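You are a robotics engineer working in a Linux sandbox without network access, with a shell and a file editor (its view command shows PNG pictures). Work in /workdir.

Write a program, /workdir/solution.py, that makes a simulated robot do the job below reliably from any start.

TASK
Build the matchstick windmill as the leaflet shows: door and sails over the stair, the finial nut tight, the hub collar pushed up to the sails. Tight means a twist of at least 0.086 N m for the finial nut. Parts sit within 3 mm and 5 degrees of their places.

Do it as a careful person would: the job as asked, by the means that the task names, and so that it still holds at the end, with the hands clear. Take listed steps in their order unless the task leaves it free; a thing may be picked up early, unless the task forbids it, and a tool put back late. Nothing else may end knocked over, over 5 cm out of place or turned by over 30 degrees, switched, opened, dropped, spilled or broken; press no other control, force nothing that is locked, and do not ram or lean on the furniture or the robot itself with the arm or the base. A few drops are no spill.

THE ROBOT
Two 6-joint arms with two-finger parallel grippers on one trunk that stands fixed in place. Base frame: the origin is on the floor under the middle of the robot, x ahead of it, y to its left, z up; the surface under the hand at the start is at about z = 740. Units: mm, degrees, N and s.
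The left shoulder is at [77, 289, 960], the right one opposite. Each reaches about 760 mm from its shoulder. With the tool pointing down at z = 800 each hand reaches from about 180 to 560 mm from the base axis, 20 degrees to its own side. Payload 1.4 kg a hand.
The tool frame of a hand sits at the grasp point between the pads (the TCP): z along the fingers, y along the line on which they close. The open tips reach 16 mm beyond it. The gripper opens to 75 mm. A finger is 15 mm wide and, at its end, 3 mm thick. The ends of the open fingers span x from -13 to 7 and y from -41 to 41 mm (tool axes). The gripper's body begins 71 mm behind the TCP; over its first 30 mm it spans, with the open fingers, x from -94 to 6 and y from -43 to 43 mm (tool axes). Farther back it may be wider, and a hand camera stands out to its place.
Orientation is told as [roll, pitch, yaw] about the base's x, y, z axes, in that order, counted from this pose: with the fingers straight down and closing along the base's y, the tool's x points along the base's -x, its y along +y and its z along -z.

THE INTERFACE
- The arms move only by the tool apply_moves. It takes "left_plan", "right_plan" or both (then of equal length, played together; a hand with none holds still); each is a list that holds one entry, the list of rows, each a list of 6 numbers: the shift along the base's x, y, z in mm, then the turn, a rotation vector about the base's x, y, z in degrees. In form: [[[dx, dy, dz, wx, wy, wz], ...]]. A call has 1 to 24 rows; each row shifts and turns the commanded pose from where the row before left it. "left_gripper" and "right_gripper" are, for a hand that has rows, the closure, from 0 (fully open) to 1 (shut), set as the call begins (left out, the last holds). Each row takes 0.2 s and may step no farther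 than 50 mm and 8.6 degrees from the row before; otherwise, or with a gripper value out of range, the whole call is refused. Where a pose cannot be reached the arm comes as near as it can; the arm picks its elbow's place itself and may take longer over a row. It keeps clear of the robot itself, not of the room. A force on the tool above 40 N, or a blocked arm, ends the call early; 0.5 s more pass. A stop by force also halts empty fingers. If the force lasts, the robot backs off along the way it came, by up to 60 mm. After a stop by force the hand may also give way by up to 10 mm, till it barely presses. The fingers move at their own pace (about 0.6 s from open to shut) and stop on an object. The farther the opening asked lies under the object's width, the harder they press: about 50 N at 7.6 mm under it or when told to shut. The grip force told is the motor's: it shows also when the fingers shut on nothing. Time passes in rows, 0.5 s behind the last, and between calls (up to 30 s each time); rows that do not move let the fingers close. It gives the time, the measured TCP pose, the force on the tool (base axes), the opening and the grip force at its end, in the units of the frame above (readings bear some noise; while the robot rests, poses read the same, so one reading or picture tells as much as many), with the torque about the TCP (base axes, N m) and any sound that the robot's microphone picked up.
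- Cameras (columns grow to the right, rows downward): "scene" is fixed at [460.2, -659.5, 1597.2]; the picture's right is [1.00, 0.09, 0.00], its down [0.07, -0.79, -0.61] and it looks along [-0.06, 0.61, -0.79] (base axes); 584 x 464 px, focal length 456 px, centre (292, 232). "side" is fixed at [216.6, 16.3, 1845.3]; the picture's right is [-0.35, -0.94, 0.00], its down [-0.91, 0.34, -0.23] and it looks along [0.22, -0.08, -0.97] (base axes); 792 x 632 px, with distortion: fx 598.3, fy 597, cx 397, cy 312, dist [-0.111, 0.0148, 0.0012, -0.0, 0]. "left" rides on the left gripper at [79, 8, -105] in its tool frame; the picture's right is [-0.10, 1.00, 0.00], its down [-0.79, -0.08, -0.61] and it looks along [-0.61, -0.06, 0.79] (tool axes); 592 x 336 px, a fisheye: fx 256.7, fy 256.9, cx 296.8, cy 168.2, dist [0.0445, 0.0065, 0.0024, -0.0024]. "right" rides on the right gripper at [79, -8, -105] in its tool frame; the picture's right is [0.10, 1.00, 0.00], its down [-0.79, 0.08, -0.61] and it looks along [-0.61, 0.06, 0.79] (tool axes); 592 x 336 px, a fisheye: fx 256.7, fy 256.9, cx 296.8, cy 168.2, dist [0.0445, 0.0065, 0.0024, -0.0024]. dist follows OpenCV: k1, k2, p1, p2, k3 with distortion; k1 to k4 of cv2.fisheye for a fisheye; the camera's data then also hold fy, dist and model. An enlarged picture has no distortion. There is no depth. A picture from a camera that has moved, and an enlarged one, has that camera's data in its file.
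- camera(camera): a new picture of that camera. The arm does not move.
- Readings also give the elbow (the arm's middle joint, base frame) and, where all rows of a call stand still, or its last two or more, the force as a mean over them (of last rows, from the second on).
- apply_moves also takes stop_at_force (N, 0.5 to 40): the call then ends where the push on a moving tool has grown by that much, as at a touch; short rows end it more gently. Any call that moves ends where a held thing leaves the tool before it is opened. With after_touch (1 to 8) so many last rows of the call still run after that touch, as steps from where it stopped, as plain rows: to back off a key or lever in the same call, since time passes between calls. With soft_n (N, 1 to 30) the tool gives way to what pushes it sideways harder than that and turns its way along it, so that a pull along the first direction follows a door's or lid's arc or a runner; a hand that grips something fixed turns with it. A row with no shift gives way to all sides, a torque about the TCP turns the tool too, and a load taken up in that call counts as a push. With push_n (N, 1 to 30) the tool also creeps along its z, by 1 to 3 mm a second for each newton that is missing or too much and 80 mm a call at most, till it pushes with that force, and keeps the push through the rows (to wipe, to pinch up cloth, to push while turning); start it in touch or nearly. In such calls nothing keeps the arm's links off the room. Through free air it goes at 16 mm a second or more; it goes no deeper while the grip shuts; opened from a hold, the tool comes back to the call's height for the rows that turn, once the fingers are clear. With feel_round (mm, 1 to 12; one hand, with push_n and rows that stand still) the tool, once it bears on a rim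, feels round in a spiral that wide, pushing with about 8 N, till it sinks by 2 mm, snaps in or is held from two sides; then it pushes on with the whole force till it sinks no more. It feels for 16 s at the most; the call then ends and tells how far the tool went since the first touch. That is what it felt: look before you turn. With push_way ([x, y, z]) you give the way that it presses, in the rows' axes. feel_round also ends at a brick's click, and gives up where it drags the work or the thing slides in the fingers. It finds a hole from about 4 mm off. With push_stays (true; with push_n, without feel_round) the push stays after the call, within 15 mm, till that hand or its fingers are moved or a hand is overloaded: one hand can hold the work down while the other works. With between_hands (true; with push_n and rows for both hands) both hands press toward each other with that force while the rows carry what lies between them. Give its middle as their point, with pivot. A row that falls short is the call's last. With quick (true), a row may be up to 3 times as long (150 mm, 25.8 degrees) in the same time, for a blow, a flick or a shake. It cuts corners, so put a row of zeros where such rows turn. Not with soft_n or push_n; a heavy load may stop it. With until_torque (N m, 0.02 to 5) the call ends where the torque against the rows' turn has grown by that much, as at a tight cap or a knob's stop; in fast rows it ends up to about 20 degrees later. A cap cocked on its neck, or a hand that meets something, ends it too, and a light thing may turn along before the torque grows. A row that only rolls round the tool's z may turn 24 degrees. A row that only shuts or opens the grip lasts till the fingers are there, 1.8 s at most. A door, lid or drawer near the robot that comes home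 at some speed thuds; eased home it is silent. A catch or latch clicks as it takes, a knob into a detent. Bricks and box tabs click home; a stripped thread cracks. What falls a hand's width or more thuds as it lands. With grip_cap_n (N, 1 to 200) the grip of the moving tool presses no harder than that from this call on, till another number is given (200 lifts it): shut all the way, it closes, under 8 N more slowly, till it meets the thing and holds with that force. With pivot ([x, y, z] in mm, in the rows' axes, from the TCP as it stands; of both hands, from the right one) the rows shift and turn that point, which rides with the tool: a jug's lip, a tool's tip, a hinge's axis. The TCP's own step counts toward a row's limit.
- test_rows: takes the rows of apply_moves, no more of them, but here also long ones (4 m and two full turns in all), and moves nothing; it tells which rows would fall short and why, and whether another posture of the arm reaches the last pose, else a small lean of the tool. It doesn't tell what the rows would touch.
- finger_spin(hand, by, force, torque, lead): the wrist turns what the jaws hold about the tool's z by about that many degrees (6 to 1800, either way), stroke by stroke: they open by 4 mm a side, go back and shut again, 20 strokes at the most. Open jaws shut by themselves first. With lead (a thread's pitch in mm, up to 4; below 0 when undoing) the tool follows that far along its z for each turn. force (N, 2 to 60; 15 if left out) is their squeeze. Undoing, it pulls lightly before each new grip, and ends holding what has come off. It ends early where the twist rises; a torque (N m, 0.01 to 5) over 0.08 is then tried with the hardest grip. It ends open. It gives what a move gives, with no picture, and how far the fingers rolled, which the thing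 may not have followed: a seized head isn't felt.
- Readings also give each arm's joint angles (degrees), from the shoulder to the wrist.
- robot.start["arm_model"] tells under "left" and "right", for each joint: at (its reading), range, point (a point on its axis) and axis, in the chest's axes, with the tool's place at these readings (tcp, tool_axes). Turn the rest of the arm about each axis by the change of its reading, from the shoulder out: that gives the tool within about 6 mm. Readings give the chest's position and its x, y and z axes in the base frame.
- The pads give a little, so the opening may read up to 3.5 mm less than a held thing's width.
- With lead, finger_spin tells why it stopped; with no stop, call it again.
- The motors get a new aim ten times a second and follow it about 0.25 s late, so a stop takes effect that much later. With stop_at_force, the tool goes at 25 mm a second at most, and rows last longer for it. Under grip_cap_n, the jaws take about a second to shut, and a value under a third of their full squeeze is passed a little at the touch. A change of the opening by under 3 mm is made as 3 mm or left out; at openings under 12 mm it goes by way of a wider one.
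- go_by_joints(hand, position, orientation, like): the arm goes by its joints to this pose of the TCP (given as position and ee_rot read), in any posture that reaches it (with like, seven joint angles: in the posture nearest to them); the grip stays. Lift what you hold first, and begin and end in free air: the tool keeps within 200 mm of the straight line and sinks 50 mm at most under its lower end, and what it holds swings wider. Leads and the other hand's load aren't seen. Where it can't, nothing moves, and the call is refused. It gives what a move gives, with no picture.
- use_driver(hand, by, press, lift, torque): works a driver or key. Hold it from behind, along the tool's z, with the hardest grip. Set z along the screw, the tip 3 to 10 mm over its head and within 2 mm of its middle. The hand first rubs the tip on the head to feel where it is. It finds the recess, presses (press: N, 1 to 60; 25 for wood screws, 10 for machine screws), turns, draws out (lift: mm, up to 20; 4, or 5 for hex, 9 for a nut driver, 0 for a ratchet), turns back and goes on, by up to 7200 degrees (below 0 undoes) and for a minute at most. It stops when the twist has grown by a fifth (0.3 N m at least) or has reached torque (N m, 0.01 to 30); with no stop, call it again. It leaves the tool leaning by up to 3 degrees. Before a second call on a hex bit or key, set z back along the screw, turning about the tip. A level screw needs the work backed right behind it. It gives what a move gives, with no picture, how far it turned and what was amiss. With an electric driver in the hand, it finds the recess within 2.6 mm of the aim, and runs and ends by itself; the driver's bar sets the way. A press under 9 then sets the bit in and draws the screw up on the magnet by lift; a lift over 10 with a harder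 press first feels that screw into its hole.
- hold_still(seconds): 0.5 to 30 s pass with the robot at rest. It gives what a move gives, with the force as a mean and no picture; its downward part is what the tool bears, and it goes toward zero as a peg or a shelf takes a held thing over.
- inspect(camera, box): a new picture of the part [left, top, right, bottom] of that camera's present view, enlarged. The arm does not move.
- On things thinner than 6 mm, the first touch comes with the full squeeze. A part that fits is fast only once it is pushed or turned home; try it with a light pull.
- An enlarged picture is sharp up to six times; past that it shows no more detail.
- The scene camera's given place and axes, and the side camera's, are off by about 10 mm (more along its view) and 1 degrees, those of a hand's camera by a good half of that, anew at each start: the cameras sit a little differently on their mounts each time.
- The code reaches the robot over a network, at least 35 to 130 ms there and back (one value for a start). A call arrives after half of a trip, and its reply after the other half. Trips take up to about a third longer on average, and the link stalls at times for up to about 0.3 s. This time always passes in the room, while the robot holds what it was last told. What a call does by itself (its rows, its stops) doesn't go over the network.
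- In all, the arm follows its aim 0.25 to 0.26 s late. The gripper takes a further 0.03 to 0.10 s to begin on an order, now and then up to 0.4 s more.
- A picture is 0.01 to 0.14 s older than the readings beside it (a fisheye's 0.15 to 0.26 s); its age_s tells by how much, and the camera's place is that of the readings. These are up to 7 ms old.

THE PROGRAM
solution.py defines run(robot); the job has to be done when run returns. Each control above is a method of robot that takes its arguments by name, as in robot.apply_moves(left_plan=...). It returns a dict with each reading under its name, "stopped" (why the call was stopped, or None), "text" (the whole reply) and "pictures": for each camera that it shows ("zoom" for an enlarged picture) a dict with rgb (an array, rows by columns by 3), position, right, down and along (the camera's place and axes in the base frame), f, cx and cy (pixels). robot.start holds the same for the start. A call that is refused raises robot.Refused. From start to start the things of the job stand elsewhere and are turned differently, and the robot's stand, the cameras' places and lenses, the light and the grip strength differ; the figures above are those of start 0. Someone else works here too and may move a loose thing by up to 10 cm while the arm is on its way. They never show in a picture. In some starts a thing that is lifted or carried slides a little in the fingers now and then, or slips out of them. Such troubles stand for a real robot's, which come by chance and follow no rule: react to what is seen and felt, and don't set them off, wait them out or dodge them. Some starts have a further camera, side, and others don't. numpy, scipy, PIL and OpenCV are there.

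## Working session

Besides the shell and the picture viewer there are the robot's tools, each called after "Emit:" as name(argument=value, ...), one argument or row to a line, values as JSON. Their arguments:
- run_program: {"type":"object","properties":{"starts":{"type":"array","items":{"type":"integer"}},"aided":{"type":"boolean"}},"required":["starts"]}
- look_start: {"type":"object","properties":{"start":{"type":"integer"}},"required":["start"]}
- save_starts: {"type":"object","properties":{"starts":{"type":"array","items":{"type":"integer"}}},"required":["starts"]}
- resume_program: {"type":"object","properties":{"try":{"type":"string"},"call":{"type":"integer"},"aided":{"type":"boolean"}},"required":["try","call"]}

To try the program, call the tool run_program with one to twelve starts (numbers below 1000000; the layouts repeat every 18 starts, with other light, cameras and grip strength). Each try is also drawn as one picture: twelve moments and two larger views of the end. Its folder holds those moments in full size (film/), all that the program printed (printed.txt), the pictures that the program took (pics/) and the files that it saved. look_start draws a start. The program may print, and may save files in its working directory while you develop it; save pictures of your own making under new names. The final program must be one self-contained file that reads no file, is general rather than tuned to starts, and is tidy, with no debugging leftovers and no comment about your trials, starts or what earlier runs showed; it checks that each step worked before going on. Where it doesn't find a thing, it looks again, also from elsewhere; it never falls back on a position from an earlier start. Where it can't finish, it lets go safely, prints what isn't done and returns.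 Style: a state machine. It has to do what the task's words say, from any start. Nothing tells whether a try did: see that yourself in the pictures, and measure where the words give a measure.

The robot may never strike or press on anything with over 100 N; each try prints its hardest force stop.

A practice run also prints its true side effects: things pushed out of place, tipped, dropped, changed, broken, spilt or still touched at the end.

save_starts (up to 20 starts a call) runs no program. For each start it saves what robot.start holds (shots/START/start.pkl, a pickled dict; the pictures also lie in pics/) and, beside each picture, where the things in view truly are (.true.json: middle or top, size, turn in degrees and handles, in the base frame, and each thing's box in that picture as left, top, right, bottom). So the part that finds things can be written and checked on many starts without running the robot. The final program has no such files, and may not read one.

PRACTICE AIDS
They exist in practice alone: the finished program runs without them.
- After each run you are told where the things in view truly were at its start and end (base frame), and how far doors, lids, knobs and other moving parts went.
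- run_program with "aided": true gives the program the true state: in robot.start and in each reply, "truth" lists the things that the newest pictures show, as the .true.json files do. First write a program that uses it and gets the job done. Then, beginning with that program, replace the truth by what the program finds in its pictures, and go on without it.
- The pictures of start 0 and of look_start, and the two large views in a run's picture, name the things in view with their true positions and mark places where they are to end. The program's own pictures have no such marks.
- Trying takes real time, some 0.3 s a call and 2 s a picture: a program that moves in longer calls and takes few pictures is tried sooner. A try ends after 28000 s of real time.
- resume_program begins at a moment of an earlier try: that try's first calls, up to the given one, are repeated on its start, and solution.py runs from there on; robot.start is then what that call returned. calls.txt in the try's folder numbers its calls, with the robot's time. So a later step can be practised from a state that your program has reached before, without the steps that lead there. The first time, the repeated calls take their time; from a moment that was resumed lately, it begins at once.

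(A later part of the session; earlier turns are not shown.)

```bash
cd /workdir && cat src/l_work.py
```

```text
from k_find import *

# ----------------------------------------------------------------------------
# Handling: taking a part, setting it down, and joining it to the mill
# ----------------------------------------------------------------------------

GRIP_FORCE = 25.0
SEATED = 0.9            # how far a part may fall short of its seat
# How far, between two looks, the ground may move, the tower's top, a part on it (upright or level) and a held part.
GROUND_PLAY, TOWER_PLAY = spread([0.5, 0.5, 0.1], [0.1, 0.1, 0.5]), spread([1, 1, 0.4], [1, 1, 2])
SEAT_PLAY = {False: spread(0.3, [0.7, 0.7, 1.5]), True: spread([1.5, 0.6, 0.6], 1.5)}
GRIP_PLAY = spread([1, 0.25, 1], [0.7, 2, 0.7])


class Fitter:
    """Takes parts and puts them together."""

    def __init__(self, scene, finder):
        self.scene, self.finder = scene, finder

    def reach_in(self, hand, tool):
        """Goes from the stand-off to a grasp: first into line, then along the fingers."""
        near = tool @ shift(0, 0, -20)
        hand.follow(hand.joints_along(np.vstack([straight(hand.tool, near, 6), straight(near, tool, 4)])))

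    def close_on(self, hand, part, width, force=GRIP_FORCE):
        hand.squeeze(force)
        note('closed', hand.opening, width)  #dev
        if not max(width - 4.5, 0.8) < hand.opening < width + 2.5:
            raise Trouble(f"the fingers have not closed on the {part.name} as they should")

    def grip(self, part, move, tool):
        """Goes in from the stand-off and closes the fingers on a part."""
        hand = move.hand
        self.reach_in(hand, tool)
        missed = gap(np.eye(4), inv(hand.tool) @ tool)
        note('missed', missed)  #dev
        if norm(missed[:3]) > 7:
            hand.back_off(BACK_OFF - norm(missed[:3]))
            raise Trouble(f"something keeps the fingers from the {part.name}")
        self.close_on(hand, part, move.grasp.width)
        hand.load = Load(part, move.grasp, small_motion(missed * [1, 0, 1, 0, 1, 0]) @ inv(move.grasp.tool))
        part.holder, part.sighting, part.in_holder, part.handled = None, None, False, True

    def take(self, part, move):
        """Grips a part and lifts it."""
        scene, hand = self.scene, move.hand
        skew = inv(part.pose) @ move.source
        scene.park(scene.other(hand))
        scene.travel(hand, move.source @ move.grasp.tool @ shift(0, 0, -BACK_OFF), move.pick_opening)
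        self.finder.confirm(hand, part)
        self.grip(part, move, part.pose @ skew @ move.grasp.tool)
        hand.glide(part.lift(part.pose) @ hand.tool)
        part.pose = hand.tool @ hand.load.pose
        self.check_load(hand)

    def grip_on_seat(self, part, move):
        """Grips a part that is on its way to its seat, with the other camera watching."""
        scene, hand = self.scene, move.hand
        scene.park(scene.other(hand))
        scene.travel(hand, part.pose @ move.grasp.tool @ shift(0, 0, -BACK_OFF), move.pick_opening)
        points = apply(np.array([part.goal(), part.pose]), part.skin.samples[:10]).reshape(-1, 3)
        scene.watch(scene.other(hand), points, [part, part.parent], [part.goal() @ move.grasp.tool])
        if self.check_seat(part, hand) is None:
            raise Missing(part)
        self.grip(part, move, part.pose @ move.grasp.tool)

    def check_load(self, hand):
        part = hand.load.part
        centre = apply(hand.tool @ hand.load.pose, part.shape.centre)
        self.finder.sight_load(hand, [self.scene.look(hand, centre, part.shape.radius + 25)])

    def let_go(self, hand, opening):
        hand.grip(opening)
        hand.load = None
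        hand.back_off(BACK_OFF)

    def set_down(self, move):
        """Leaves the held part on the mat."""
        hand, part = move.hand, move.hand.load.part
        self.scene.travel(hand, shift(LIFT * Z) @ move.target @ inv(hand.load.pose))
        self.check_load(hand)
        hand.glide(shift(8 * Z) @ move.target @ inv(hand.load.pose))
        hand.glide(shift(-1.5 * Z) @ move.target @ inv(hand.load.pose), 3)
        part.pose = self.finder.settle(part, (hand.tool @ hand.load.pose)[None])[0][0]
        self.let_go(hand, move.leave_opening)
        self.finder.confirm(hand, part)

    def get_clear(self, hand):
        """Takes a hand away from what it touches; it keeps a part unless that is caught on its seat."""
        hand.reset()
        if hand.load and hand.opening < max(hand.load.grasp.width - 6, 0.8):
            hand.load.part.pose = hand.tool @ hand.load.pose
            hand.load.part.forget()
            hand.load = None
        if hand.load and not hand.load.part.is_caught():
            part, at = hand.load.part, hand.tool @ hand.load.pose
            if part.is_at_seat(at) or apply(at, part.shape.corners)[:, 2].min() < MAT_HEIGHT + 20:
                hand.glide(part.lift(at) @ hand.tool, 3)
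            return
        if hand.reply[f"{hand.name}_grasp_force"] > 3:
            hand.grip(hand.opening + 12)
        hand.load = None
        if self.scene.room(hand, hand.tool[None])[0] < 12:
            hand.back_off(30)

    # Joining

    def views_of_joint(self, hand, part, at=None, strained=False):
        at = hand.tool @ hand.load.pose if at is None else at
        middle = (apply(at, part.shape.centre) + apply(part.goal(), part.mouth)) / 2
        radius = max(part.shape.radius + 25, 55)
        return [self.scene.look(hand, middle, radius, strained), self.scene.look(self.scene.other(hand), middle, radius)]

    def disturbance(self, part, views, reach, pushed):
        """The lean or the twist of the tower with which a part's parent is best seen."""
        scene, parent, tries = self.scene, part.parent, []
        leans = [scene.lean(share * pushed * part.way, parent.centre[2]) for share in (0.5, 1) if part.level and pushed > 3]
        for motion in [np.eye(4)] + leans + [scene.twist(angle * DEG) for angle in (-6, 6, -12, 12, -18)]:
            others = [Body(body.shape, motion @ body.pose) if body in scene.built_on(parent) else body
                      for body in scene.standing([part, parent])]
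            fit = fit_shape(parent.shape, motion @ parent.pose, TOWER_PLAY * (reach / 2.5) ** 2, views, others, reach)
            tries.append((fit.share - (0.02 if len(tries) <= len(leans) else 0.12) * bool(tries), motion))
            if len(tries) > len(leans) and max(share for share, _ in tries) > 0.6:
                break
        return max(tries, key=lambda option: option[0])[1]

    def fit_joint(self, part, at, views, reach, hand=None, pushed=0.0):
        """Fits a part together with its parent, what else is on that, and the hand that holds it; gives fits by body."""
        scene, parent = self.scene, part.parent
        on_ground = parent is scene.ground
        motion = np.eye(4) if on_ground else self.disturbance(part, views, reach, pushed)
        play = (GROUND_PLAY if on_ground else TOWER_PLAY) * (reach / 2.5) ** 2
        guesses = {parent: Guess(parent.shape, motion @ parent.pose, play)}
        for other in scene.built_on(parent):
            guesses[other] = Guess(other.shape, motion @ other.pose, SEAT_PLAY[other.level], guesses[parent])
        if hand:
            guesses[hand] = Guess(hand.gripper().shape, views[0].tool, spread(0.25, 0.1), views[0])
            guesses[part] = Guess(part.shape, at, oriented(GRIP_PLAY, views[0].tool), guesses[hand])
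        else:
            guesses[part] = Guess(part.shape, motion @ at, spread(1.5, 3), guesses[parent])
        fits = dict(zip(guesses, fit_together(list(guesses.values()), views, scene.standing(guesses), reach)))
        note('joint', part, at, fits, views)  #dev
        return fits

    def take_over(self, part, fits, strained=False):
        """Notes the fitted poses. Under strain the mill gives way a little, so the parent's pose at rest is kept."""
        if not strained:
            self.scene.move(part.parent, fits[part.parent].pose)
        back = part.parent.pose @ inv(fits[part.parent].pose)
        for other in self.scene.built_on(part.parent):
            if fits[other].share > 0.4:
                self.scene.move(other, back @ fits[other].pose)
        self.scene.move(part, back @ fits[part].pose)

    def fit_held(self, hand, views, reaches, pushed):
        """Fits a held part at its joint, searching farther if need be; gives the fits and the views that go with them."""
        part, tries = hand.load.part, []
        for reach in reaches:
            own = [copy.copy(view) for view in views]
            tries.append((self.fit_joint(part, own[0].tool @ hand.load.pose, own, reach, hand, pushed), own))
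            if min(tries[-1][0][body].share for body in (part, part.parent)) > 0.53:
                break
        return max(tries, key=lambda option: sum(option[0][body].share for body in (part, part.parent, hand)))

    def measure(self, hand, strained=False, thorough=False):
        """Finds the held part and the mill from both cameras; tells by how much the mill has given way."""
        part, views = hand.load.part, self.views_of_joint(hand, hand.load.part, strained=strained)
        pushed = part.miss(part.pose)[0] - part.miss(views[0].tool @ hand.load.pose)[0] if strained else 0
        fits, views = self.fit_held(hand, views, (4 if strained or thorough else 2.5, 8), pushed)
        if thorough or fits[part].share < 0.5:
            self.finder.sight_load(hand, [copy.copy(view) for view in views], thorough)
            fits, views = self.fit_held(hand, views, (2.5,), pushed)
        if min(fits[part].share, fits[part.parent].share) < 0.42:
            raise Trouble(f"the {part.name} and its seat are not seen well")
        hand.load.pose = inv(views[0].tool) @ fits[part].pose
        if not strained:
            self.scene.adopt([hand, self.scene.other(hand)], views)
        given = norm(gap(part.parent.pose, fits[part.parent].pose)[:3])
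        self.take_over(part, fits, strained)
        return given

    def hold_at(self, hand, short):
        """The tool's pose that holds the part so far short of its seat."""
        return hand.load.part.goal(short) @ inv(hand.load.pose)

    def present(self, move):
        """Brings the held part before its seat and the other camera to watch, and checks how it is held."""
        scene, hand, part = self.scene, move.hand, move.hand.load.part
        meant = hand.load.pose = hand.load.pose @ inv(move.target) @ part.goal()
        scene.travel(hand, self.hold_at(hand, part.depth + HOVER))
        points = apply(np.array([part.goal(0), part.goal(part.depth + 4)]), part.skin.samples[:10])
        ends = [self.hold_at(hand, 0)] + [about(part.goal()[:3, 3], turn(Z, share * part.twist)) @ self.hold_at(hand, 0)
                                          for share in (0.5, 1) if part.twist]
        scene.watch(scene.other(hand), points.reshape(-1, 3), [part.parent], ends + [ends[-1] @ shift(0, 0, -BACK_OFF)])
        self.measure(hand, thorough=True)
        return meant

    def enter(self, hand):
        """Gets the held part's mouth past the tight place."""
        part, random = hand.load.part, self.finder.random
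        for attempt in range(8):
            hand.glide(part.skew() @ self.hold_at(hand, part.depth + 4), 3)
            self.measure(hand)
            gate, way = part.skew() @ part.goal(part.gate - 0.3), (part.skew() @ part.parent.pose)[:3, :3] @ part.way
            aside = np.cross(way, random.normal(size=3)) * 0.4 * (attempt > 2)
            hand.peck(apply(hand.load.pose, part.mouth), apply(gate, part.mouth) + aside, way, 4.5)
            note('peck', attempt, part.entered(hand.tool @ hand.load.pose), hand.force)  #dev
            if not part.level and 0 < part.entered(hand.tool @ hand.load.pose) < 3.5:
                hand.glide(self.hold_at(hand, part.gate - 6), 2)
            if part.entered(hand.tool @ hand.load.pose) > 1:
                self.measure(hand, strained=True)
                note('entered', part.entered(part.pose), hand.force)  #dev
                if part.entered(part.pose) > 1.5:
                    return
        raise Trouble(f"the {part.name} does not go on")

    def push_home(self, hand):
        """Slides the held part along, step by step, until it is at its seat or goes no farther."""
        part, stalls, given = hand.load.part, 0, 0
        short = part.miss(part.pose)[0]
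        while short > SEATED + 0.6 * stalls and stalls < 3:
            beyond = 0.5 + 1.5 * stalls + (not part.level)
            hand.glide(self.hold_at(hand, max(short - (9 if part.level else 40), -beyond)), 3)
            given = self.measure(hand, strained=True)
            before, short = short, part.miss(part.pose)[0]
            note('push', short, given, hand.force)  #dev
            stalls += before - short < 2
        if not part.is_caught():
            raise Trouble(f"the {part.name} does not slide on")
        if part.level and given > 3:
            hand.glide(self.hold_at(hand, short - 1), 3)

    def check_seat(self, part, hand):
        """Finds from both cameras how far a part that is not held falls short of its seat; None if it is not there."""
        expected = np.clip(0 if part.pose is None else part.miss(part.pose)[0], 0, part.depth)
        views, part.built = self.views_of_joint(hand, part, part.goal(expected)), False
        fits = self.fit_joint(part, part.goal(expected), views, 3)
        if fits[part.parent].share > 0.42 and fits[part].share < 0.7:
            self.take_over(part, fits)
            tries = [fit_shape(part.shape, part.goal(short), spread(1.5, 3), views, self.scene.standing([part]), 3)
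                     for short in np.arange(0, part.depth + 2, 4)]
            best = max(tries, key=lambda fit: fit.share)
            if best.share > fits[part].share + 0.05:
                fits = self.fit_joint(part, best.pose, views, 2)
        if min(fits[part].share, fits[part.parent].share) < 0.42 or fits[part].count < 15:
            part.forget()
            return None
        self.scene.adopt([hand, self.scene.other(hand)], views)
        self.take_over(part, fits)
        note('seat', part, *part.miss(part.pose))  #dev
        return part.miss(part.pose)[0]

    def face_seat(self, part):
        """Puts both cameras where they see a part's seat from different sides."""
        scene, points = self.scene, apply(part.goal(), part.skin.samples[:16])
        first, second = self.finder.random.permutation(scene.hands)
        scene.park(second)
        scene.face(first, points, [part], (230, 290, 360), self.finder.random.uniform(30, 70) * DEG)
        scene.watch(second, points, [part])
```

```bash
cd /workdir && cat src/n_job.py
```

```text
from m_screw import *

# ----------------------------------------------------------------------------
# The job, as a state machine: each state does one step and gives the next state
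# ----------------------------------------------------------------------------

SETBACKS_ALLOWED = 10   # for each part
NEAR_SEAT = 1.8         # how far a part that has been let go may be seen to fall short of its seat


class Job:
    def __init__(self, robot):
        self.scene = Scene(robot)
        self.parts = self.scene.parts = make_parts(self.scene.ground)
        self.finder = Finder(self.scene)
        self.worker = Screwer(self.scene, self.finder)
        named = {part.name: part for part in self.parts}
        self.roof, self.nut = named["roof"], named["finial nut"]
        self.tower = self.parts[self.parts.index(named["door tier"]):self.parts.index(self.roof)]
        self.part, self.move, self.failed, self.shunned = None, None, None, collections.defaultdict(list)
        self.done, self.setbacks, self.twists = set(), collections.Counter(), 0

    def run(self, state=None):
        state = state or self.choose
        while state:
            note('state', self, state)  #dev
            try:
                state = state()
            except (Trouble, self.scene.robot.Refused) as trouble:
                print(f"setback: {trouble}")
                note('trouble', trouble)  #dev
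                self.setbacks[self.part] += 1
                if state == self.give_up:
                    break
                self.failed = state
                state = self.recover if self.setbacks[self.part] <= SETBACKS_ALLOWED else self.give_up
        self.report()

    def choose(self):
        """Picks the first step that is not done."""
        if any(hand.load for hand in self.scene.hands):
            return self.plan
        if "calibrate" not in self.done:
            return self.calibrate
        if "survey" not in self.done:
            return self.survey
        for self.part in self.parts:
            if not self.part.built:
                return self.locate
            if self.part is self.nut and "tighten" not in self.done:
                return self.tighten
            if self.part is self.nut and "straighten" not in self.done:
                return self.review
        return self.finish if "inspect" in self.done else self.inspect

    def calibrate(self):
        for hand in self.scene.hands:
            if len(hand.model.sightings) < 3:
                self.scene.calibrate(hand)
            self.scene.park(hand)
        self.done.add("calibrate")
        return self.choose

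    def survey(self):
        for swing in (0, 40 * DEG):
            if any(part.pose is None and part.holder is None for part in self.parts):
                self.finder.survey(swing)
        self.scene.keep_out = [self.scene.surroundings]
        self.done.add("survey")
        return self.choose

    def locate(self):
        """Finds the next part: on its seat, if it may have got there, or else on the table."""
        part = self.part
        if part.handled and (part.pose is None or part.is_at_seat(part.pose)):
            self.worker.face_seat(part)
            if self.worker.check_seat(part, self.scene.hands[0]) is None:
                part.forget()
            elif self.is_seated(part):
                part.built = True
                return self.choose
            elif part is not self.nut and part.miss(part.pose)[0] < part.gate - 1.5:
                return self.press_home
        if part.pose is None:
            self.finder.search(part)
        self.finder.examine(part)
        return self.plan

    def is_seated(self, part):
        return part.miss(part.pose)[0] < (part.gate - 1.5 if part is self.nut else NEAR_SEAT)

    def plan(self):
        planner = Planner(self.scene, self.part, self.shunned[self.part])
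        self.move = planner.to_seat()
        note('plan', planner, self.move)  #dev
        if not self.move.hand.load:
            return self.take
        return self.present if self.move.final else self.set_down

    def take(self):
        self.worker.take(self.part, self.move)
        return self.plan

    def set_down(self):
        self.worker.set_down(self.move)
        return self.plan

    def present(self):
        hand = self.move.hand
        meant = self.worker.present(self.move)
        mm, degrees = self.part.apart(meant, hand.load.pose)
        return self.join if mm < 3 and degrees < 8 else self.plan

    def join(self):
        hand = self.move.hand
        self.worker.enter(hand)
        if self.part is self.nut:
            with contextlib.suppress(NoWay):
                self.worker.start_thread(hand)
        else:
            self.worker.push_home(hand)
        return self.let_go

    def press_home(self):
        """Pushes a part on that has stayed short of its seat."""
        part = self.part
        motions = [part.goal(share * part.miss(part.pose)[0]) @ inv(part.pose) for share in (0.5, 0)]
        self.move = Planner(self.scene, part, self.shunned[part]).in_place(motions)
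        self.worker.grip_on_seat(part, self.move)
        self.worker.push_home(self.move.hand)
        return self.let_go

    def let_go(self):
        part, hand = self.part, self.move.hand
        self.worker.let_go(hand, self.move.leave_opening)
        if self.worker.check_seat(part, hand) is None or not self.is_seated(part):
            raise Trouble(f"the {part.name} is not seen on its seat")
        part.built = True
        return self.choose

    def tighten(self):
        self.worker.screw_down(self.nut)
        self.done.add("tighten")
        return self.choose

    def review(self):
        """Looks the mill over; notes the parts that have come off it, and whether the tower is twisted."""
        self.worker.face_mill()
        missing = self.worker.survey_mill(self.scene.hands)
        for part in reversed(missing):
            if not any(other.built and other.parent is part for other in self.parts):
                part.forget()
        if not self.nut.built:
            self.done -= {"tighten", "straighten"}
        if "tighten" in self.done and not missing and self.twists < 5 and self.worker.next_twist(self.tower, 1.5):
            return self.straighten
        self.done |= {"straighten"} if "tighten" in self.done else set()
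        return self.choose

    def straighten(self):
        self.twists += 1
        self.worker.straighten(self.tower, self.roof)
        return self.review

    def inspect(self):
        """Looks the finished mill over, and checks once more that the collar is up to the sails."""
        if self.review() == self.straighten:
            return self.straighten
        if all(part.built for part in self.parts):
            collar = self.parts[-1]
            self.worker.face_seat(collar)
            collar.built = self.worker.check_seat(collar, self.scene.hands[0]) is not None and self.is_seated(collar)
            if not collar.built:
                raise Trouble("the hub collar is not seen up against the sails")
            self.done.add("inspect")
        return self.choose

    def recover(self):
        """Gets the hands clear after a setback; if they keep coming, frees the hands and looks the mill over."""
        scene = self.scene
        if self.move:
            self.shunned[self.part].append((self.move.hand, self.move.grasp))
        for hand in sorted(scene.hands, key=lambda hand: hand.load is not None):
            self.worker.get_clear(hand)
        holder = next((hand for hand in scene.hands if hand.load), None)
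        if holder:
            with contextlib.suppress(NoWay):
                scene.park(scene.other(holder))
        if self.setbacks[self.part] % 3 or not self.parts[0].built:
            return self.choose
        if holder:
            self.worker.set_down(Planner(scene, holder.load.part).to_mat())
        return self.review

    def give_up(self):
        for hand in self.scene.hands:
            self.worker.get_clear(hand)
            if hand.load:
                self.worker.set_down(Planner(self.scene, hand.load.part).to_mat())
        return self.finish

    def finish(self):
        for hand in self.scene.hands:
            self.scene.park(hand)

    def report(self):
        undone = [f"the {part.name} is not on" for part in self.parts if not part.built]
        undone += ["the finial nut is not tight"] * ("tighten" not in self.done)
        print("not done: " + "; ".join(undone) if undone else "the windmill is built")


def run(robot):
    Job(robot).run()
```

```bash
cd /workdir && cat src/j_plan.py src/i_parts.py
```

```text
from i_parts import *

# ----------------------------------------------------------------------------
# Planning: with which hand and grasp a part gets to its seat, if need be by way of the mat
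# ----------------------------------------------------------------------------

BACK_OFF = 42.0         # how far along the fingers a hand stands off before and after a grasp
REGRASP_COST = 14.0
HANDY_DISTANCE = 400.0  # how far ahead of the robot a part is easiest to take


class Move:
    """One carry: the hand, the grasp, its opening at both ends, and the part's pose there."""

    def __init__(self, hand, grasp, openings, source, target, final):
        self.hand, self.grasp, self.source, self.target, self.final = hand, grasp, source, target, final
        self.pick_opening, self.leave_opening = openings


class Place:
    """A pose at which a part may be taken or left, the motions made there, and how much less it is liked."""

    def __init__(self, at, motions=(shift(LIFT / 2 * Z), shift(LIFT * Z)), cost=0.0, care=1.0, askew=False,
                 grasps=True):
        self.pose, self.motions, self.cost, self.care = at, motions, cost, care
        self.askew, self.grasps = askew, grasps


class Planner:
    """Weighs every grasp of a part, by either hand, at the places where it may be taken or left."""

    def __init__(self, scene, part, shunned=()):
        self.scene, self.part, self.shunned = scene, part, shunned
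        self.holder = next((hand for hand in scene.hands if hand.load), None)
        self.grasps = list(part.grasps)
        if self.holder:
            load = self.holder.load
            self.grasps.append(Grasp(inv(load.pose), load.grasp.width, 0, load.grasp.openings))
        self.tools = np.array([grasp.tool for grasp in self.grasps])
        self.costs = np.array([grasp.cost for grasp in self.grasps], float)
        self.checked = {}

    def reach_costs(self, place):
        """By hand and grasp, the cost of the arm's posture at the part, in the motions, and backed off."""
        tools = place.pose @ self.tools
        usable = np.flatnonzero((tools[:, 2, 2] < 0.45) & place.grasps)
        tools, costs = tools[usable], np.full((2, len(tools)), np.inf)
        if not len(usable):
            return costs
        ends = np.stack([tools, tools @ shift(0, 0, -BACK_OFF)] + [motion @ tools for motion in place.motions[1:]])
        joints = np.stack([hand.model.joints(ends, rounds=0) for hand in self.scene.hands], -3)
        least, stretch = slack(joints).min(0), np.maximum(90 - joints[0, ..., 2] / DEG, 0)
        flatness = np.maximum(np.arccos(np.clip(-tools[:, 2, 2], -1, 1)) / DEG - 45, 0)
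        cost = (np.maximum(20 - least, 0) / 7) ** 2 + (flatness / 25) ** 2 + place.care * (stretch / 20) ** 2
        for h, hand in enumerate(self.scene.hands):
            free = np.flatnonzero(least[h] > 5)
            free = free[body_room(hand.side, joints[:, h, free]).min(0) > 2] if len(free) else free
            costs[h, usable[free]] = cost[h, free] + place.cost
        return costs

    def room(self, hand, grasp, place):
        """The cost of what stands round a grasp, and the opening to come or go with."""
        tool, best = place.pose @ grasp.tool, (np.inf, None)
        needed = -1.0 if self.holder and grasp is self.grasps[-1] else 1.2
        ways = np.array([tool @ shift(0, 0, -back) for back in (0, 12, 26, BACK_OFF)]
                        + [motion @ tool for motion in place.motions])
        for opening in grasp.openings:
            least = self.scene.room(hand, ways, opening, without=[self.part], enough=8, brush=5).min()
            if place.askew:
                balls = gripper_balls(opening)
                least = min(least, clearance(apply(ways[:4], balls[:, :3]), balls[:, 3], [self.part], 8).min())
            cost = (8 - least) ** 2 / 10 + (16 - min(opening - grasp.width, 16)) / 4
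            if least > needed and cost < best[0]:
                best = cost, opening
            if least > 4 or least < -6:
                break
        return best

    def sources(self):
        """The part's pose, and those into which the closing fingers would turn it."""
        part = self.part
        lift = part.lift(part.pose)[:3, 3]
        places = [Place(part.pose, (shift(lift / 2), shift(lift)))]
        if part.pose[2, 3] < MAT_HEIGHT + 30 and not part.in_holder and not part.is_at_seat(part.pose):
            places += [Place(about(part.centre, turn(Z, angle * DEG)) @ part.pose, cost=abs(angle) / 2.5, askew=True)
                       for angle in (-20, -10, 10, 20)]
            thin = np.array([grasp.width < 8 for grasp in self.grasps])
            hinge = np.cross(Z, (part.pose @ self.tools[thin.argmax()])[:3, 1])
            places += [Place(about(part.centre, turn(unit(hinge), angle * DEG)) @ part.pose, cost=abs(angle) / 1.5,
                             askew=True, grasps=thin) for angle in (-12, 12) if thin.any() and norm(hinge) > 0.9]
        return places

    def goals(self):
        part = self.part
        motions = [part.goal(share * (part.depth + HOVER)) @ inv(part.goal()) for share in (0.5, 1)]
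        if part.twist:
            motions += [about(part.goal()[:3, 3], turn(Z, share * part.twist)) for share in (0.5, 1)]
        return [Place(part.goal() @ s, motions, care=3) for s in part.symmetries]

    def free_points(self):
        """Points on the mat with room for the part, spread over the board and thickest where both hands reach."""
        part, board = self.part, self.scene.board
        half = BOARD_SIZE / 2 - min(part.shape.radius, 45) - 8
        points = apply(board.pose, [(x, y, 0) for x in np.linspace(-half[0], half[0], 9)
                                    for y in np.linspace(-half[1], half[1], 31)])
        column = points[:, None] + np.outer([5, 25, 50], Z)
        room = clearance(column, np.zeros(3), self.scene.obstacles([part]), 130) - part.shape.radius
        chosen = []
        for k in np.argsort(norm((points[:, :2] - [HANDY_DISTANCE, 0]) / [10, 16]) - np.minimum(room, 30)):
            if room[k] > 6 and all(norm(points[k] - other) > 60 + abs(other[1]) / 8 for other in chosen):
                chosen.append(points[k])
        return chosen[:13]

    def clear_of_floor(self, rest):
        """By grasp, whether the hand keeps off a plane on which the part rests."""
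        tools, lowest = rest @ self.tools, np.zeros(len(self.tools))
        openings = np.array([grasp.openings[-1] for grasp in self.grasps])
        for opening in set(openings):
            balls, own = gripper_balls(opening), openings == opening
            lowest[own] = (apply(tools[own], balls[:, :3])[..., 2] - balls[:, 3]).min(1)
        return lowest > -3.5

    def spots(self, usable):
        """Places where the part could be left on the mat for another grasp, if it comes by a usable one."""
        part, points, spots = self.part, self.free_points(), []
        for rest, tilt in part.rests:
            sides = {tuple((rest @ s)[2, :3].round(2) + 0): rest @ s for s in part.symmetries}
            sides = sorted(((side, self.clear_of_floor(side)) for side in sides.values()),
                           key=lambda option: -(option[1] & usable).sum())
            for k, (side, clear) in enumerate(sides[:2] if tilt > part.least_tilt else ()):
                if k == 0 or (clear & usable).any():
                    spots += [Place(pose(turn(Z, yaw * DEG), point) @ side, grasps=clear,
                                    cost=(max(20 - tilt / DEG, 0) / 6) ** 2)
                              for point in points for yaw in range(0, 360, 30)]
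        return spots

    def to_seat(self):
        """The first move of the cheapest way to the seat."""
        return self.plan([Place(None)] if self.holder else self.sources(), self.goals(), 3)

    def to_mat(self):
        """The move that frees a hand of the part."""
        return self.plan([Place(None)], self.spots(np.arange(len(self.tools)) == len(self.part.grasps)), 0)

    def in_place(self, motions):
        """A grasp by which the part can be given some motions where it is."""
        place = Place(self.part.pose, motions)
        return self.plan([place], [place], 0)

    def plan(self, sources, goals, regrasps):
        hands, places = self.scene.hands, sources + goals
        table = np.array([np.full((2, len(self.tools)), np.inf) if place.pose is None else self.reach_costs(place)
                          for place in places])
        if self.holder:
            table[0, hands.index(self.holder), -1] = 0
            self.checked[0, hands.index(self.holder), len(self.tools) - 1] = None
        for hand, grasp in self.shunned:
            alike = norm(gaps(self.tools, grasp.tool[None]) * [1, 1, 1, 40, 40, 40]) < 12
            table[:, hands.index(hand), alike] += 3

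        def check(k, h, g):
            """Adds the cost of the room round a grasp, once; tells whether that was new."""
            if (k, h, g) in self.checked:
                return False
            cost, self.checked[k, h, g] = self.room(hands[h], self.grasps[g], places[k])
            table[k, h, g] += cost
            return cost > 0

        for allowed in sorted({0, regrasps}):
            if allowed:
                for k, h, g in zip(*np.nonzero(np.isfinite(table[:1]))):
                    check(k, h, g)
                spots = self.spots(np.isfinite(table[0]).any(0))
                table, places = np.array([*table, *map(self.reach_costs, spots)]), places + spots
            while True:
                self.cost, self.legs = self.cheapest(table, len(sources), len(sources + goals), allowed)
                if not any([check(k, h, g) for ends, h, g in self.legs for k in ends]):
                    break
            if self.cost < REGRASP_COST + 6:
                break
        if not self.legs:
            raise NoWay(f"no hand can take the {self.part.name} to its place")
        (first, last), h, g = self.legs[0]
        return Move(hands[h], self.grasps[g], (self.checked[first, h, g], self.checked[last, h, g]),
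                    places[first].pose, places[last].pose, places[last] in goals)

    def cheapest(self, table, goals, spots, regrasps):
        """The least cost from a source to a goal, and the carries: their two places, hand and grasp.

        The table's rows are sources, from goals on goals, and from spots on spots.
        """
        flat = table.reshape(len(table), -1)
        live = np.flatnonzero(np.isfinite(flat[goals:]).any(0))
        flat, own = flat[:, live], np.tile(self.costs, table.shape[1])[live]
        onward = np.full(len(table), np.inf)
        onward[goals:spots], stages = 0, []
        for _ in range(regrasps + 1 if len(live) else 0):
            ends = (flat + onward[:, None]).argmin(0)
            totals = flat + (flat[ends, np.arange(len(ends))] + onward[ends] + own)
            stages.append((ends, totals.argmin(1)))
            onward[spots:] = totals[spots:].min(1) + REGRASP_COST
        if not stages or not np.isfinite(totals[:goals].min()):
            return np.inf, []
        legs, place = [], totals[:goals].min(1).argmin()
        for ends, choices in stages[::-1]:
            choice = choices[place]
            legs.append(((place, ends[choice]), *divmod(live[choice], len(self.costs))))
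            place = ends[choice]
            if place < spots:
                break
        return totals[:goals].min(), legs
from h_scene import *

# ----------------------------------------------------------------------------
# The parts: how each can rest, how it can be held, and where it goes
# ----------------------------------------------------------------------------


def turns_about(axis, count):
    return list(pose(turn(axis, np.arange(count) * 2 * np.pi / count)))


ANYWHERE = (-200, 200)
LIFT = 34.0             # how far a part is lifted straight up
HOVER = 12.0            # how far a part waits before it meets its parent


class Grip:
    """Two faces that lie across y, and the turns that give the part's like pairs of faces.

    The pads should cover the faces, which span xs and zs, about the point best. The finger tips
    keep a margin inside x_room and z_room, on the sides that they point toward, and the fingers
    keep off the spans in the_way.
    """

    def __init__(self, width, xs, zs, best, x_room=ANYWHERE, z_room=ANYWHERE, turns=(np.eye(4),),
                 margins=(4, 2.5), cost=0, the_way=((0, 0), (0, 0))):
        self.width, self.spans, self.best = width, np.array([xs, zs], float), np.array(best, float)
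        self.room, self.turns, self.margins, self.cost = np.array([x_room, z_room]), turns, margins, cost
        self.the_way = the_way

    def placements(self):
        """For each way the fingers can point, the best tool poses and their costs."""
        def lattice(spans, step):
            return np.stack(np.meshgrid(*(np.arange(low + step / 2, high, step) for low, high in spans)),
                            -1).reshape(-1, 2)

        def under_finger(points):
            across, along = np.moveaxis(points, -1, 0)
            return (along < 0) & (along > -26) & (across < 6) & (across > 0.8 * along - 6.9)

        near = np.clip(self.spans, self.best[:, None] - 16, self.best[:, None] + 16)
        face, tips = lattice(near, 1.5), lattice(self.best[:, None] + [-12, 12], 1)
        obstacle = lattice(self.the_way, 0.5)
        for sign, angle in itertools.product((1, -1), range(0, 360, 10)):
            rot = aligning(Y, sign * Y) @ turn(Y, angle * DEG)
            axes = rot[::2, ::2]
            covered, blocked = (under_finger((points - tips[:, None]) @ axes) for points in (face, obstacle))
            count = covered.sum(1) + 1e-6
            cost = 9 * np.exp(-count * 1.5 ** 2 / 60) + norm(covered @ face / count[:, None] - self.best) / 2.5
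            corners = tips[:, None] + np.outer([-6.9, 6], axes[:, 0])
            inside = np.c_[corners.min(1) - self.room[:, 0], self.room[:, 1] - corners.max(1)]
            inside = inside[:, np.r_[-axes[:, 1], axes[:, 1]] > -0.1].min(1) - 100 * blocked.any(1)
            for k in {np.where(inside >= margin, cost, np.inf).argmin() for margin in self.margins}:
                if inside[k] >= min(self.margins) and count[k] * 1.5 ** 2 > 26:
                    tip = np.array([tips[k, 0], 0, tips[k, 1]])
                    yield pose(rot, tip - rot @ (0, 0, FINGER[0][0])), self.cost + cost[k]


class Grasp:
    """The tool's pose in a part's frame, the width it closes on, and how much less it is liked."""

    def __init__(self, tool, width, cost, openings):
        self.tool, self.width, self.cost, self.openings = tool, width, cost, openings


class Part(Body):
    """A part of the kit. It goes along way, over the last depth mm, to its seat on its parent.

    Its mouth has to pass a tight place on its guide gate mm before the seat, and is then turned on
    by twist. From catch mm beyond the gate it stays on by itself.
    """

    def __init__(self, name, solids, symmetries, grips, parent, seat, depth, way=-Z):
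        super().__init__(Shape(solids), None)
        self.name, self.symmetries, self.grips = name, symmetries, grips
        self.parent, self.seat, self.depth, self.way = parent, seat, depth, way
        self.mouth, self.gate, self.twist = way * (self.shape.corners @ way).max(), depth, 0.0
        self.level = abs(way[2]) < 0.5
        self.guide, self.catch = parent, 6 if self.level else 2
        self.holder, self.least_tilt = None, 15 * DEG
        self.sighting, self.last_place = None, None
        self.in_holder = self.handled = self.built = False
        self.skin = Skin(self.shape)
        shares = np.bincount(self.skin.sample_materials, minlength=STEEL)[:STEEL]
        self.colour = np.argmax(shares * np.where(np.arange(STEEL) == WOOD, 0.25, 1))
        self.showiness = self.skin.areas.mean() * np.mean(self.skin.materials < STEEL) * (2 + (self.colour != WOOD))
        self.rests = self.find_rests()
        self.ups = np.array([(rest @ s)[2, :3] for rest, _ in self.rests for s in symmetries])
        self.lookalikes = self.find_lookalikes()
        self.grasps = self.find_grasps()

    def find_rests(self):
        """The unlike ways to lie on a plane at height 0, each with the tilt that it can stand."""
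        hulls = [ConvexHull(corners) for corners, material in self.shape.solids if material != DARK]
        mass = np.average([h.points.mean(0) for h in hulls], 0, [h.volume for h in hulls])
        corners, rests = np.vstack([h.points for h in hulls]), []
        for *down, offset in np.unique(ConvexHull(corners).equations.round(4), axis=0):
            rest = pose(aligning(down, -Z), (0, 0, -offset))
            rest[:2, 3] = -apply(rest, self.shape.centre)[:2]
            points, middle = apply(rest, corners), apply(rest, mass)
            foot = ConvexHull(points[points[:, 2] < 0.3, :2], qhull_options="QJ").equations
            tilt = np.arctan2(-(foot[:, :2] @ middle[:2] + foot[:, 2]).max(), middle[2])
            alike = any((s[:3, :3] @ down) @ other[2, :3] < -0.98 for s in self.symmetries for other, _ in rests)
            if tilt > 5 * DEG and not alike:
                rests.append((rest, tilt))
        return sorted(rests, key=lambda r: -r[0][2, 2] - r[1] / 10)

    def find_lookalikes(self):
        """The turns that are no symmetries and yet leave the part looking much the same."""
        corners = max(self.shape.solids, key=lambda solid: ConvexHull(solid[0]).volume)[0]
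        middles = [(corners.min(0) + corners.max(0)) / 2, self.shape.centre]
        found = [np.eye(4)]
        for axis, eighths in itertools.product((Z, X, Y), range(1, 8)):
            turns = [about(middle, turn(axis, eighths * 45 * DEG)) for middle in middles]
            offs = [np.abs(self.shape.distance(apply(turned, self.skin.samples))).mean() for turned in turns]
            turned = turns[np.argmin(offs)]
            if min(offs) < 0.085 * self.shape.radius and all(self.apart(turned, other)[1] > 20 for other in found):
                found.append(turned)
        return found[1:]

    def apart(self, a, b):
        """By how many mm and degrees two poses differ, symmetries aside."""
        cosine = (np.einsum("sij,ij->s", np.array(self.symmetries)[:, :3, :3], a[:3, :3].T @ b[:3, :3]).max() - 1) / 2
        return norm(apply(a, self.shape.centre) - apply(b, self.shape.centre)), np.arccos(np.clip(cosine, -1, 1)) / DEG

    def turned(self, poses, vectors):
        """A stack of poses, each turned about the part's middle by a rotation vector."""
        centres = apply(poses, self.shape.centre[None])[:, 0]
        rots = Rotation.from_rotvec(vectors).as_matrix() @ poses[:, :3, :3]
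        return pose(rots, centres - rots @ self.shape.centre)

    def find_grasps(self):
        """All ways to put the pads on the gripping places without the hand meeting the part."""
        grasps, itself = [], [Body(self.shape, np.eye(4))]
        for grip in self.grips:
            tools, costs = (np.array(a) for a in zip(*grip.placements()))

            def fits(opening, backs, room):
                balls, ways = gripper_balls(opening), [grip.turns[0] @ tools @ shift(0, 0, -back) for back in backs]
                return np.min([clearance(apply(way, balls[:, :3]), balls[:, 3], itself, 3) for way in ways], 0) > room

            openings = [min(grip.width + spare, FULL_OPENING) for spare in (16, 10, 6)]
            opened = np.transpose([fits(opening, (0, 8, 16, 28), 0.25) for opening in openings])
            for k in np.flatnonzero(fits(grip.width + 2.5, (0,), 0.1) & opened.any(1)):
                wide = list(itertools.compress(openings, opened[k]))
                grasps += [Grasp(turned @ tools[k], grip.width, costs[k], wide) for turned in grip.turns]
        return grasps

    def forget(self):
        if self.pose is not None:
            self.last_place = self.centre
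        self.pose, self.sighting, self.in_holder, self.built = None, None, False, False

    def goal(self, short=0.0):
        """The pose that falls short of the seat by so much."""
        return self.parent.pose @ shift(-short * self.way) @ self.seat

    def place(self):
        """The pose in a mill that is built without any play."""
        return (self.parent.place() if isinstance(self.parent, Part) else self.parent.pose) @ self.seat

    def miss(self, at):
        """How far a pose falls short of the seat, and how far its mouth lies beside the way there."""
        off = (apply(at, self.mouth) - apply(self.goal(), self.mouth)) @ self.parent.pose[:3, :3]
        return -off @ self.way, norm(np.cross(off, self.way))

    def skew(self):
        """The motion by which the guide is off its seat on the parent."""
        return np.eye(4) if self.guide is self.parent else self.guide.pose @ inv(self.guide.goal())

    def entered(self, at):
        """How far the mouth has got beyond the gate."""
        return self.gate - self.miss(inv(self.skew()) @ at)[0]

    def is_caught(self):
        return self.pose is not None and self.is_at_seat(self.pose) and self.entered(self.pose) > self.catch

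    def is_at_seat(self, at):
        """Whether a pose lies on the last stretch of the way to the seat."""
        short, aside = self.miss(at) if self.guide.built else (np.inf, np.inf)
        return -6 < short < self.depth + 6 and aside < 8

    def lift(self, at):
        """The motion that takes the part from a pose into free air: off its seat, or else straight up."""
        if self.is_at_seat(at):
            return self.goal(self.depth + HOVER) @ inv(self.goal(self.miss(at)[0]))
        return shift(LIFT * Z)


def make_parts(ground):
    """The parts in the leaflet's order."""
    once, square, eighths = turns_about(Z, 1), turns_about(Z, 4), turns_about(Z, 8)[:4]

    def by_peg(z, cost):
        return Grip(16, (-8, 8), (z, z + 10), (0, z + 5), z_room=(z, 200), turns=square[:2], cost=cost)

    def by_wall(width):
        half = 0.207 * width
        return Grip(width - 2, (-half, half), (0, 30), (0, 18), (-half - 4, half + 4), (0, 200), eighths, (8,))

    def tier(name, width, band, parent, height):
        return Part(name, tier_solids(width, band), square, [by_wall(width), by_peg(30, 3)],
                    parent, shift(0, 0, height), 11)

    def sail(name, colour, seat, depth):
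        blades = [end @ pose(turn(Z, 90 * DEG)) for end in turns_about(X, 2)]
        grips = [Grip(5, (21.3, 65.9), (-11.8, 11.8), (y, 0), (18, 200), (-11.8, 11.8), blades, (4,), cost)
                 for y, cost in ((35, 0), (52, 1))]
        grips.append(Grip(23.5, (-3.5, 3.5), (-11.7, 11.7), (0, 0), (-3.5, 3.5), turns=[pose(turn(X, 90 * DEG))],
                          margins=(1.5, -0.6), cost=3))
        grips.append(Grip(23.5, (-3.5, 3.5), (2, 11.7), (0, 7), (-3.5, 3.5), turns=turns_about(X, 2),
                          margins=(-0.6,), cost=3, the_way=((-3, 3), (-2.75, 2.75))))
        part = Part(name, sail_solids(colour), [a @ b for a in turns_about(X, 2) for b in turns_about(Z, 2)],
                    grips, head, shaft.seat @ seat, depth, X)
        part.lookalikes += [shift(0, -10.6, 0), shift(0, 10.6, 0)]
        return part

    stair = Part("stair", stair_solids(), once, [Grip(24, (-4, 16), (0, 13), (7, 7), z_room=(0, 200), margins=(4, 2))],
                 ground, shift(-38, 0, 12), 7)
    door = Part("door tier", door_tier_solids(), once, [by_wall(60), by_peg(30, 3)], ground, shift(TOWER_ON_GROUND), 11)
    wide = tier("wide tier", 55, RED, door, 30)
    by_boss = Grip(49, (-10, 10), (5, 18), (0, 12), z_room=(5, 200), turns=eighths)
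    gallery = Part("gallery", gallery_solids(), square, [by_boss, by_peg(18, 2)], wide, shift(0, 0, 30), 11)
    medium = tier("medium tier", 49, BLUE, gallery, 18)
    narrow = tier("narrow tier", 44, GREEN, medium, 30)
    by_sides = Grip(40, (-30, 45), (0, 26), (2, 15), z_room=(0, 200), margins=(6,))
    by_top = Grip(15, (-7.5, 7.5), (26, 34), (0, 30), z_room=(26, 200), turns=square[1:2], margins=(1.5,), cost=5)
    by_height = Grip(26, (12, 45), (-20, 20), (22, 0), z_room=(-20, 20), turns=[pose(turn(X, 90 * DEG), (0, 0, 13))],
                     margins=(6,), cost=2, the_way=((-10, 10), (-10, 10)))
    head = Part("head", head_solids(), once, [by_sides, by_top, by_height], narrow, shift(0, 0, 30), 11)
    roof = Part("roof", roof_solids(), square,
                [Grip(44, (-22, 22), (0, 9), (0, 5), z_room=(0, 200), turns=square[:2], margins=(0.4,))],
                head, shift(0, 0, 26), 31.5)
    by_rim = Grip(17.8, (-3.5, 3.5), (0, 12), (0, 6), (-8.9, 8.9), (-1, 200), turns_about(Z, 24)[:12], (3,))
    nut = Part("finial nut", nut_solids(), turns_about(Z, 24), [by_rim], head, shift(0, 0, 48), 9.5)
    by_faces = [Grip(5, (-7.5, 26.5), (18, 46), best, z_room=(13, 200), margins=(6,), cost=cost)
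                for best, cost in (((4, 31), 0), ((13, 37), 2))]
    vane = Part("tail vane", vane_solids(), once, by_faces, head, shift(33.5, 0, 13), 13)
    by_block = Grip(16, (-16, 0), (-8, 8), (-8, 0), (-200, 0), (-8, 8), turns_about(X, 4)[:2])
    shaft = Part("wind shaft", shaft_solids(), turns_about(X, 4), [by_block], head, shift(-30, 0, 15.4), 19, X)
    red = sail("red sail", RED, shift(-19.5, 0, 0), 29.5)
    blue = sail("blue sail", BLUE, pose(turn(X, 90 * DEG), (-26.5, 0, 0)), 22.5)
    by_flats = Grip(22, (-6, 6), (-4.6, 4.6), (0, 0), (-6, 6), (-11, 11), turns_about(X, 8)[:4], (3, 2))
    collar = Part("hub collar", collar_solids(), [a @ b for a in turns_about(X, 4) for b in turns_about(Z, 2)],
                  [by_flats], head, shaft.seat @ shift(-36, 0, 0), 15.5, X)
    nut.least_tilt = vane.least_tilt = 7 * DEG
    roof.gate, nut.twist, vane.catch = 22.5, -70 * DEG, 5
    red.guide = blue.guide = collar.guide = shaft
    vane.holder, blue.holder = shift(60, -365, 0), pose(turn(X, 90 * DEG), (-100, -275, 66))
    return [stair, door, wide, gallery, medium, narrow, head, roof, nut, vane, shaft, red, blue, collar]
```

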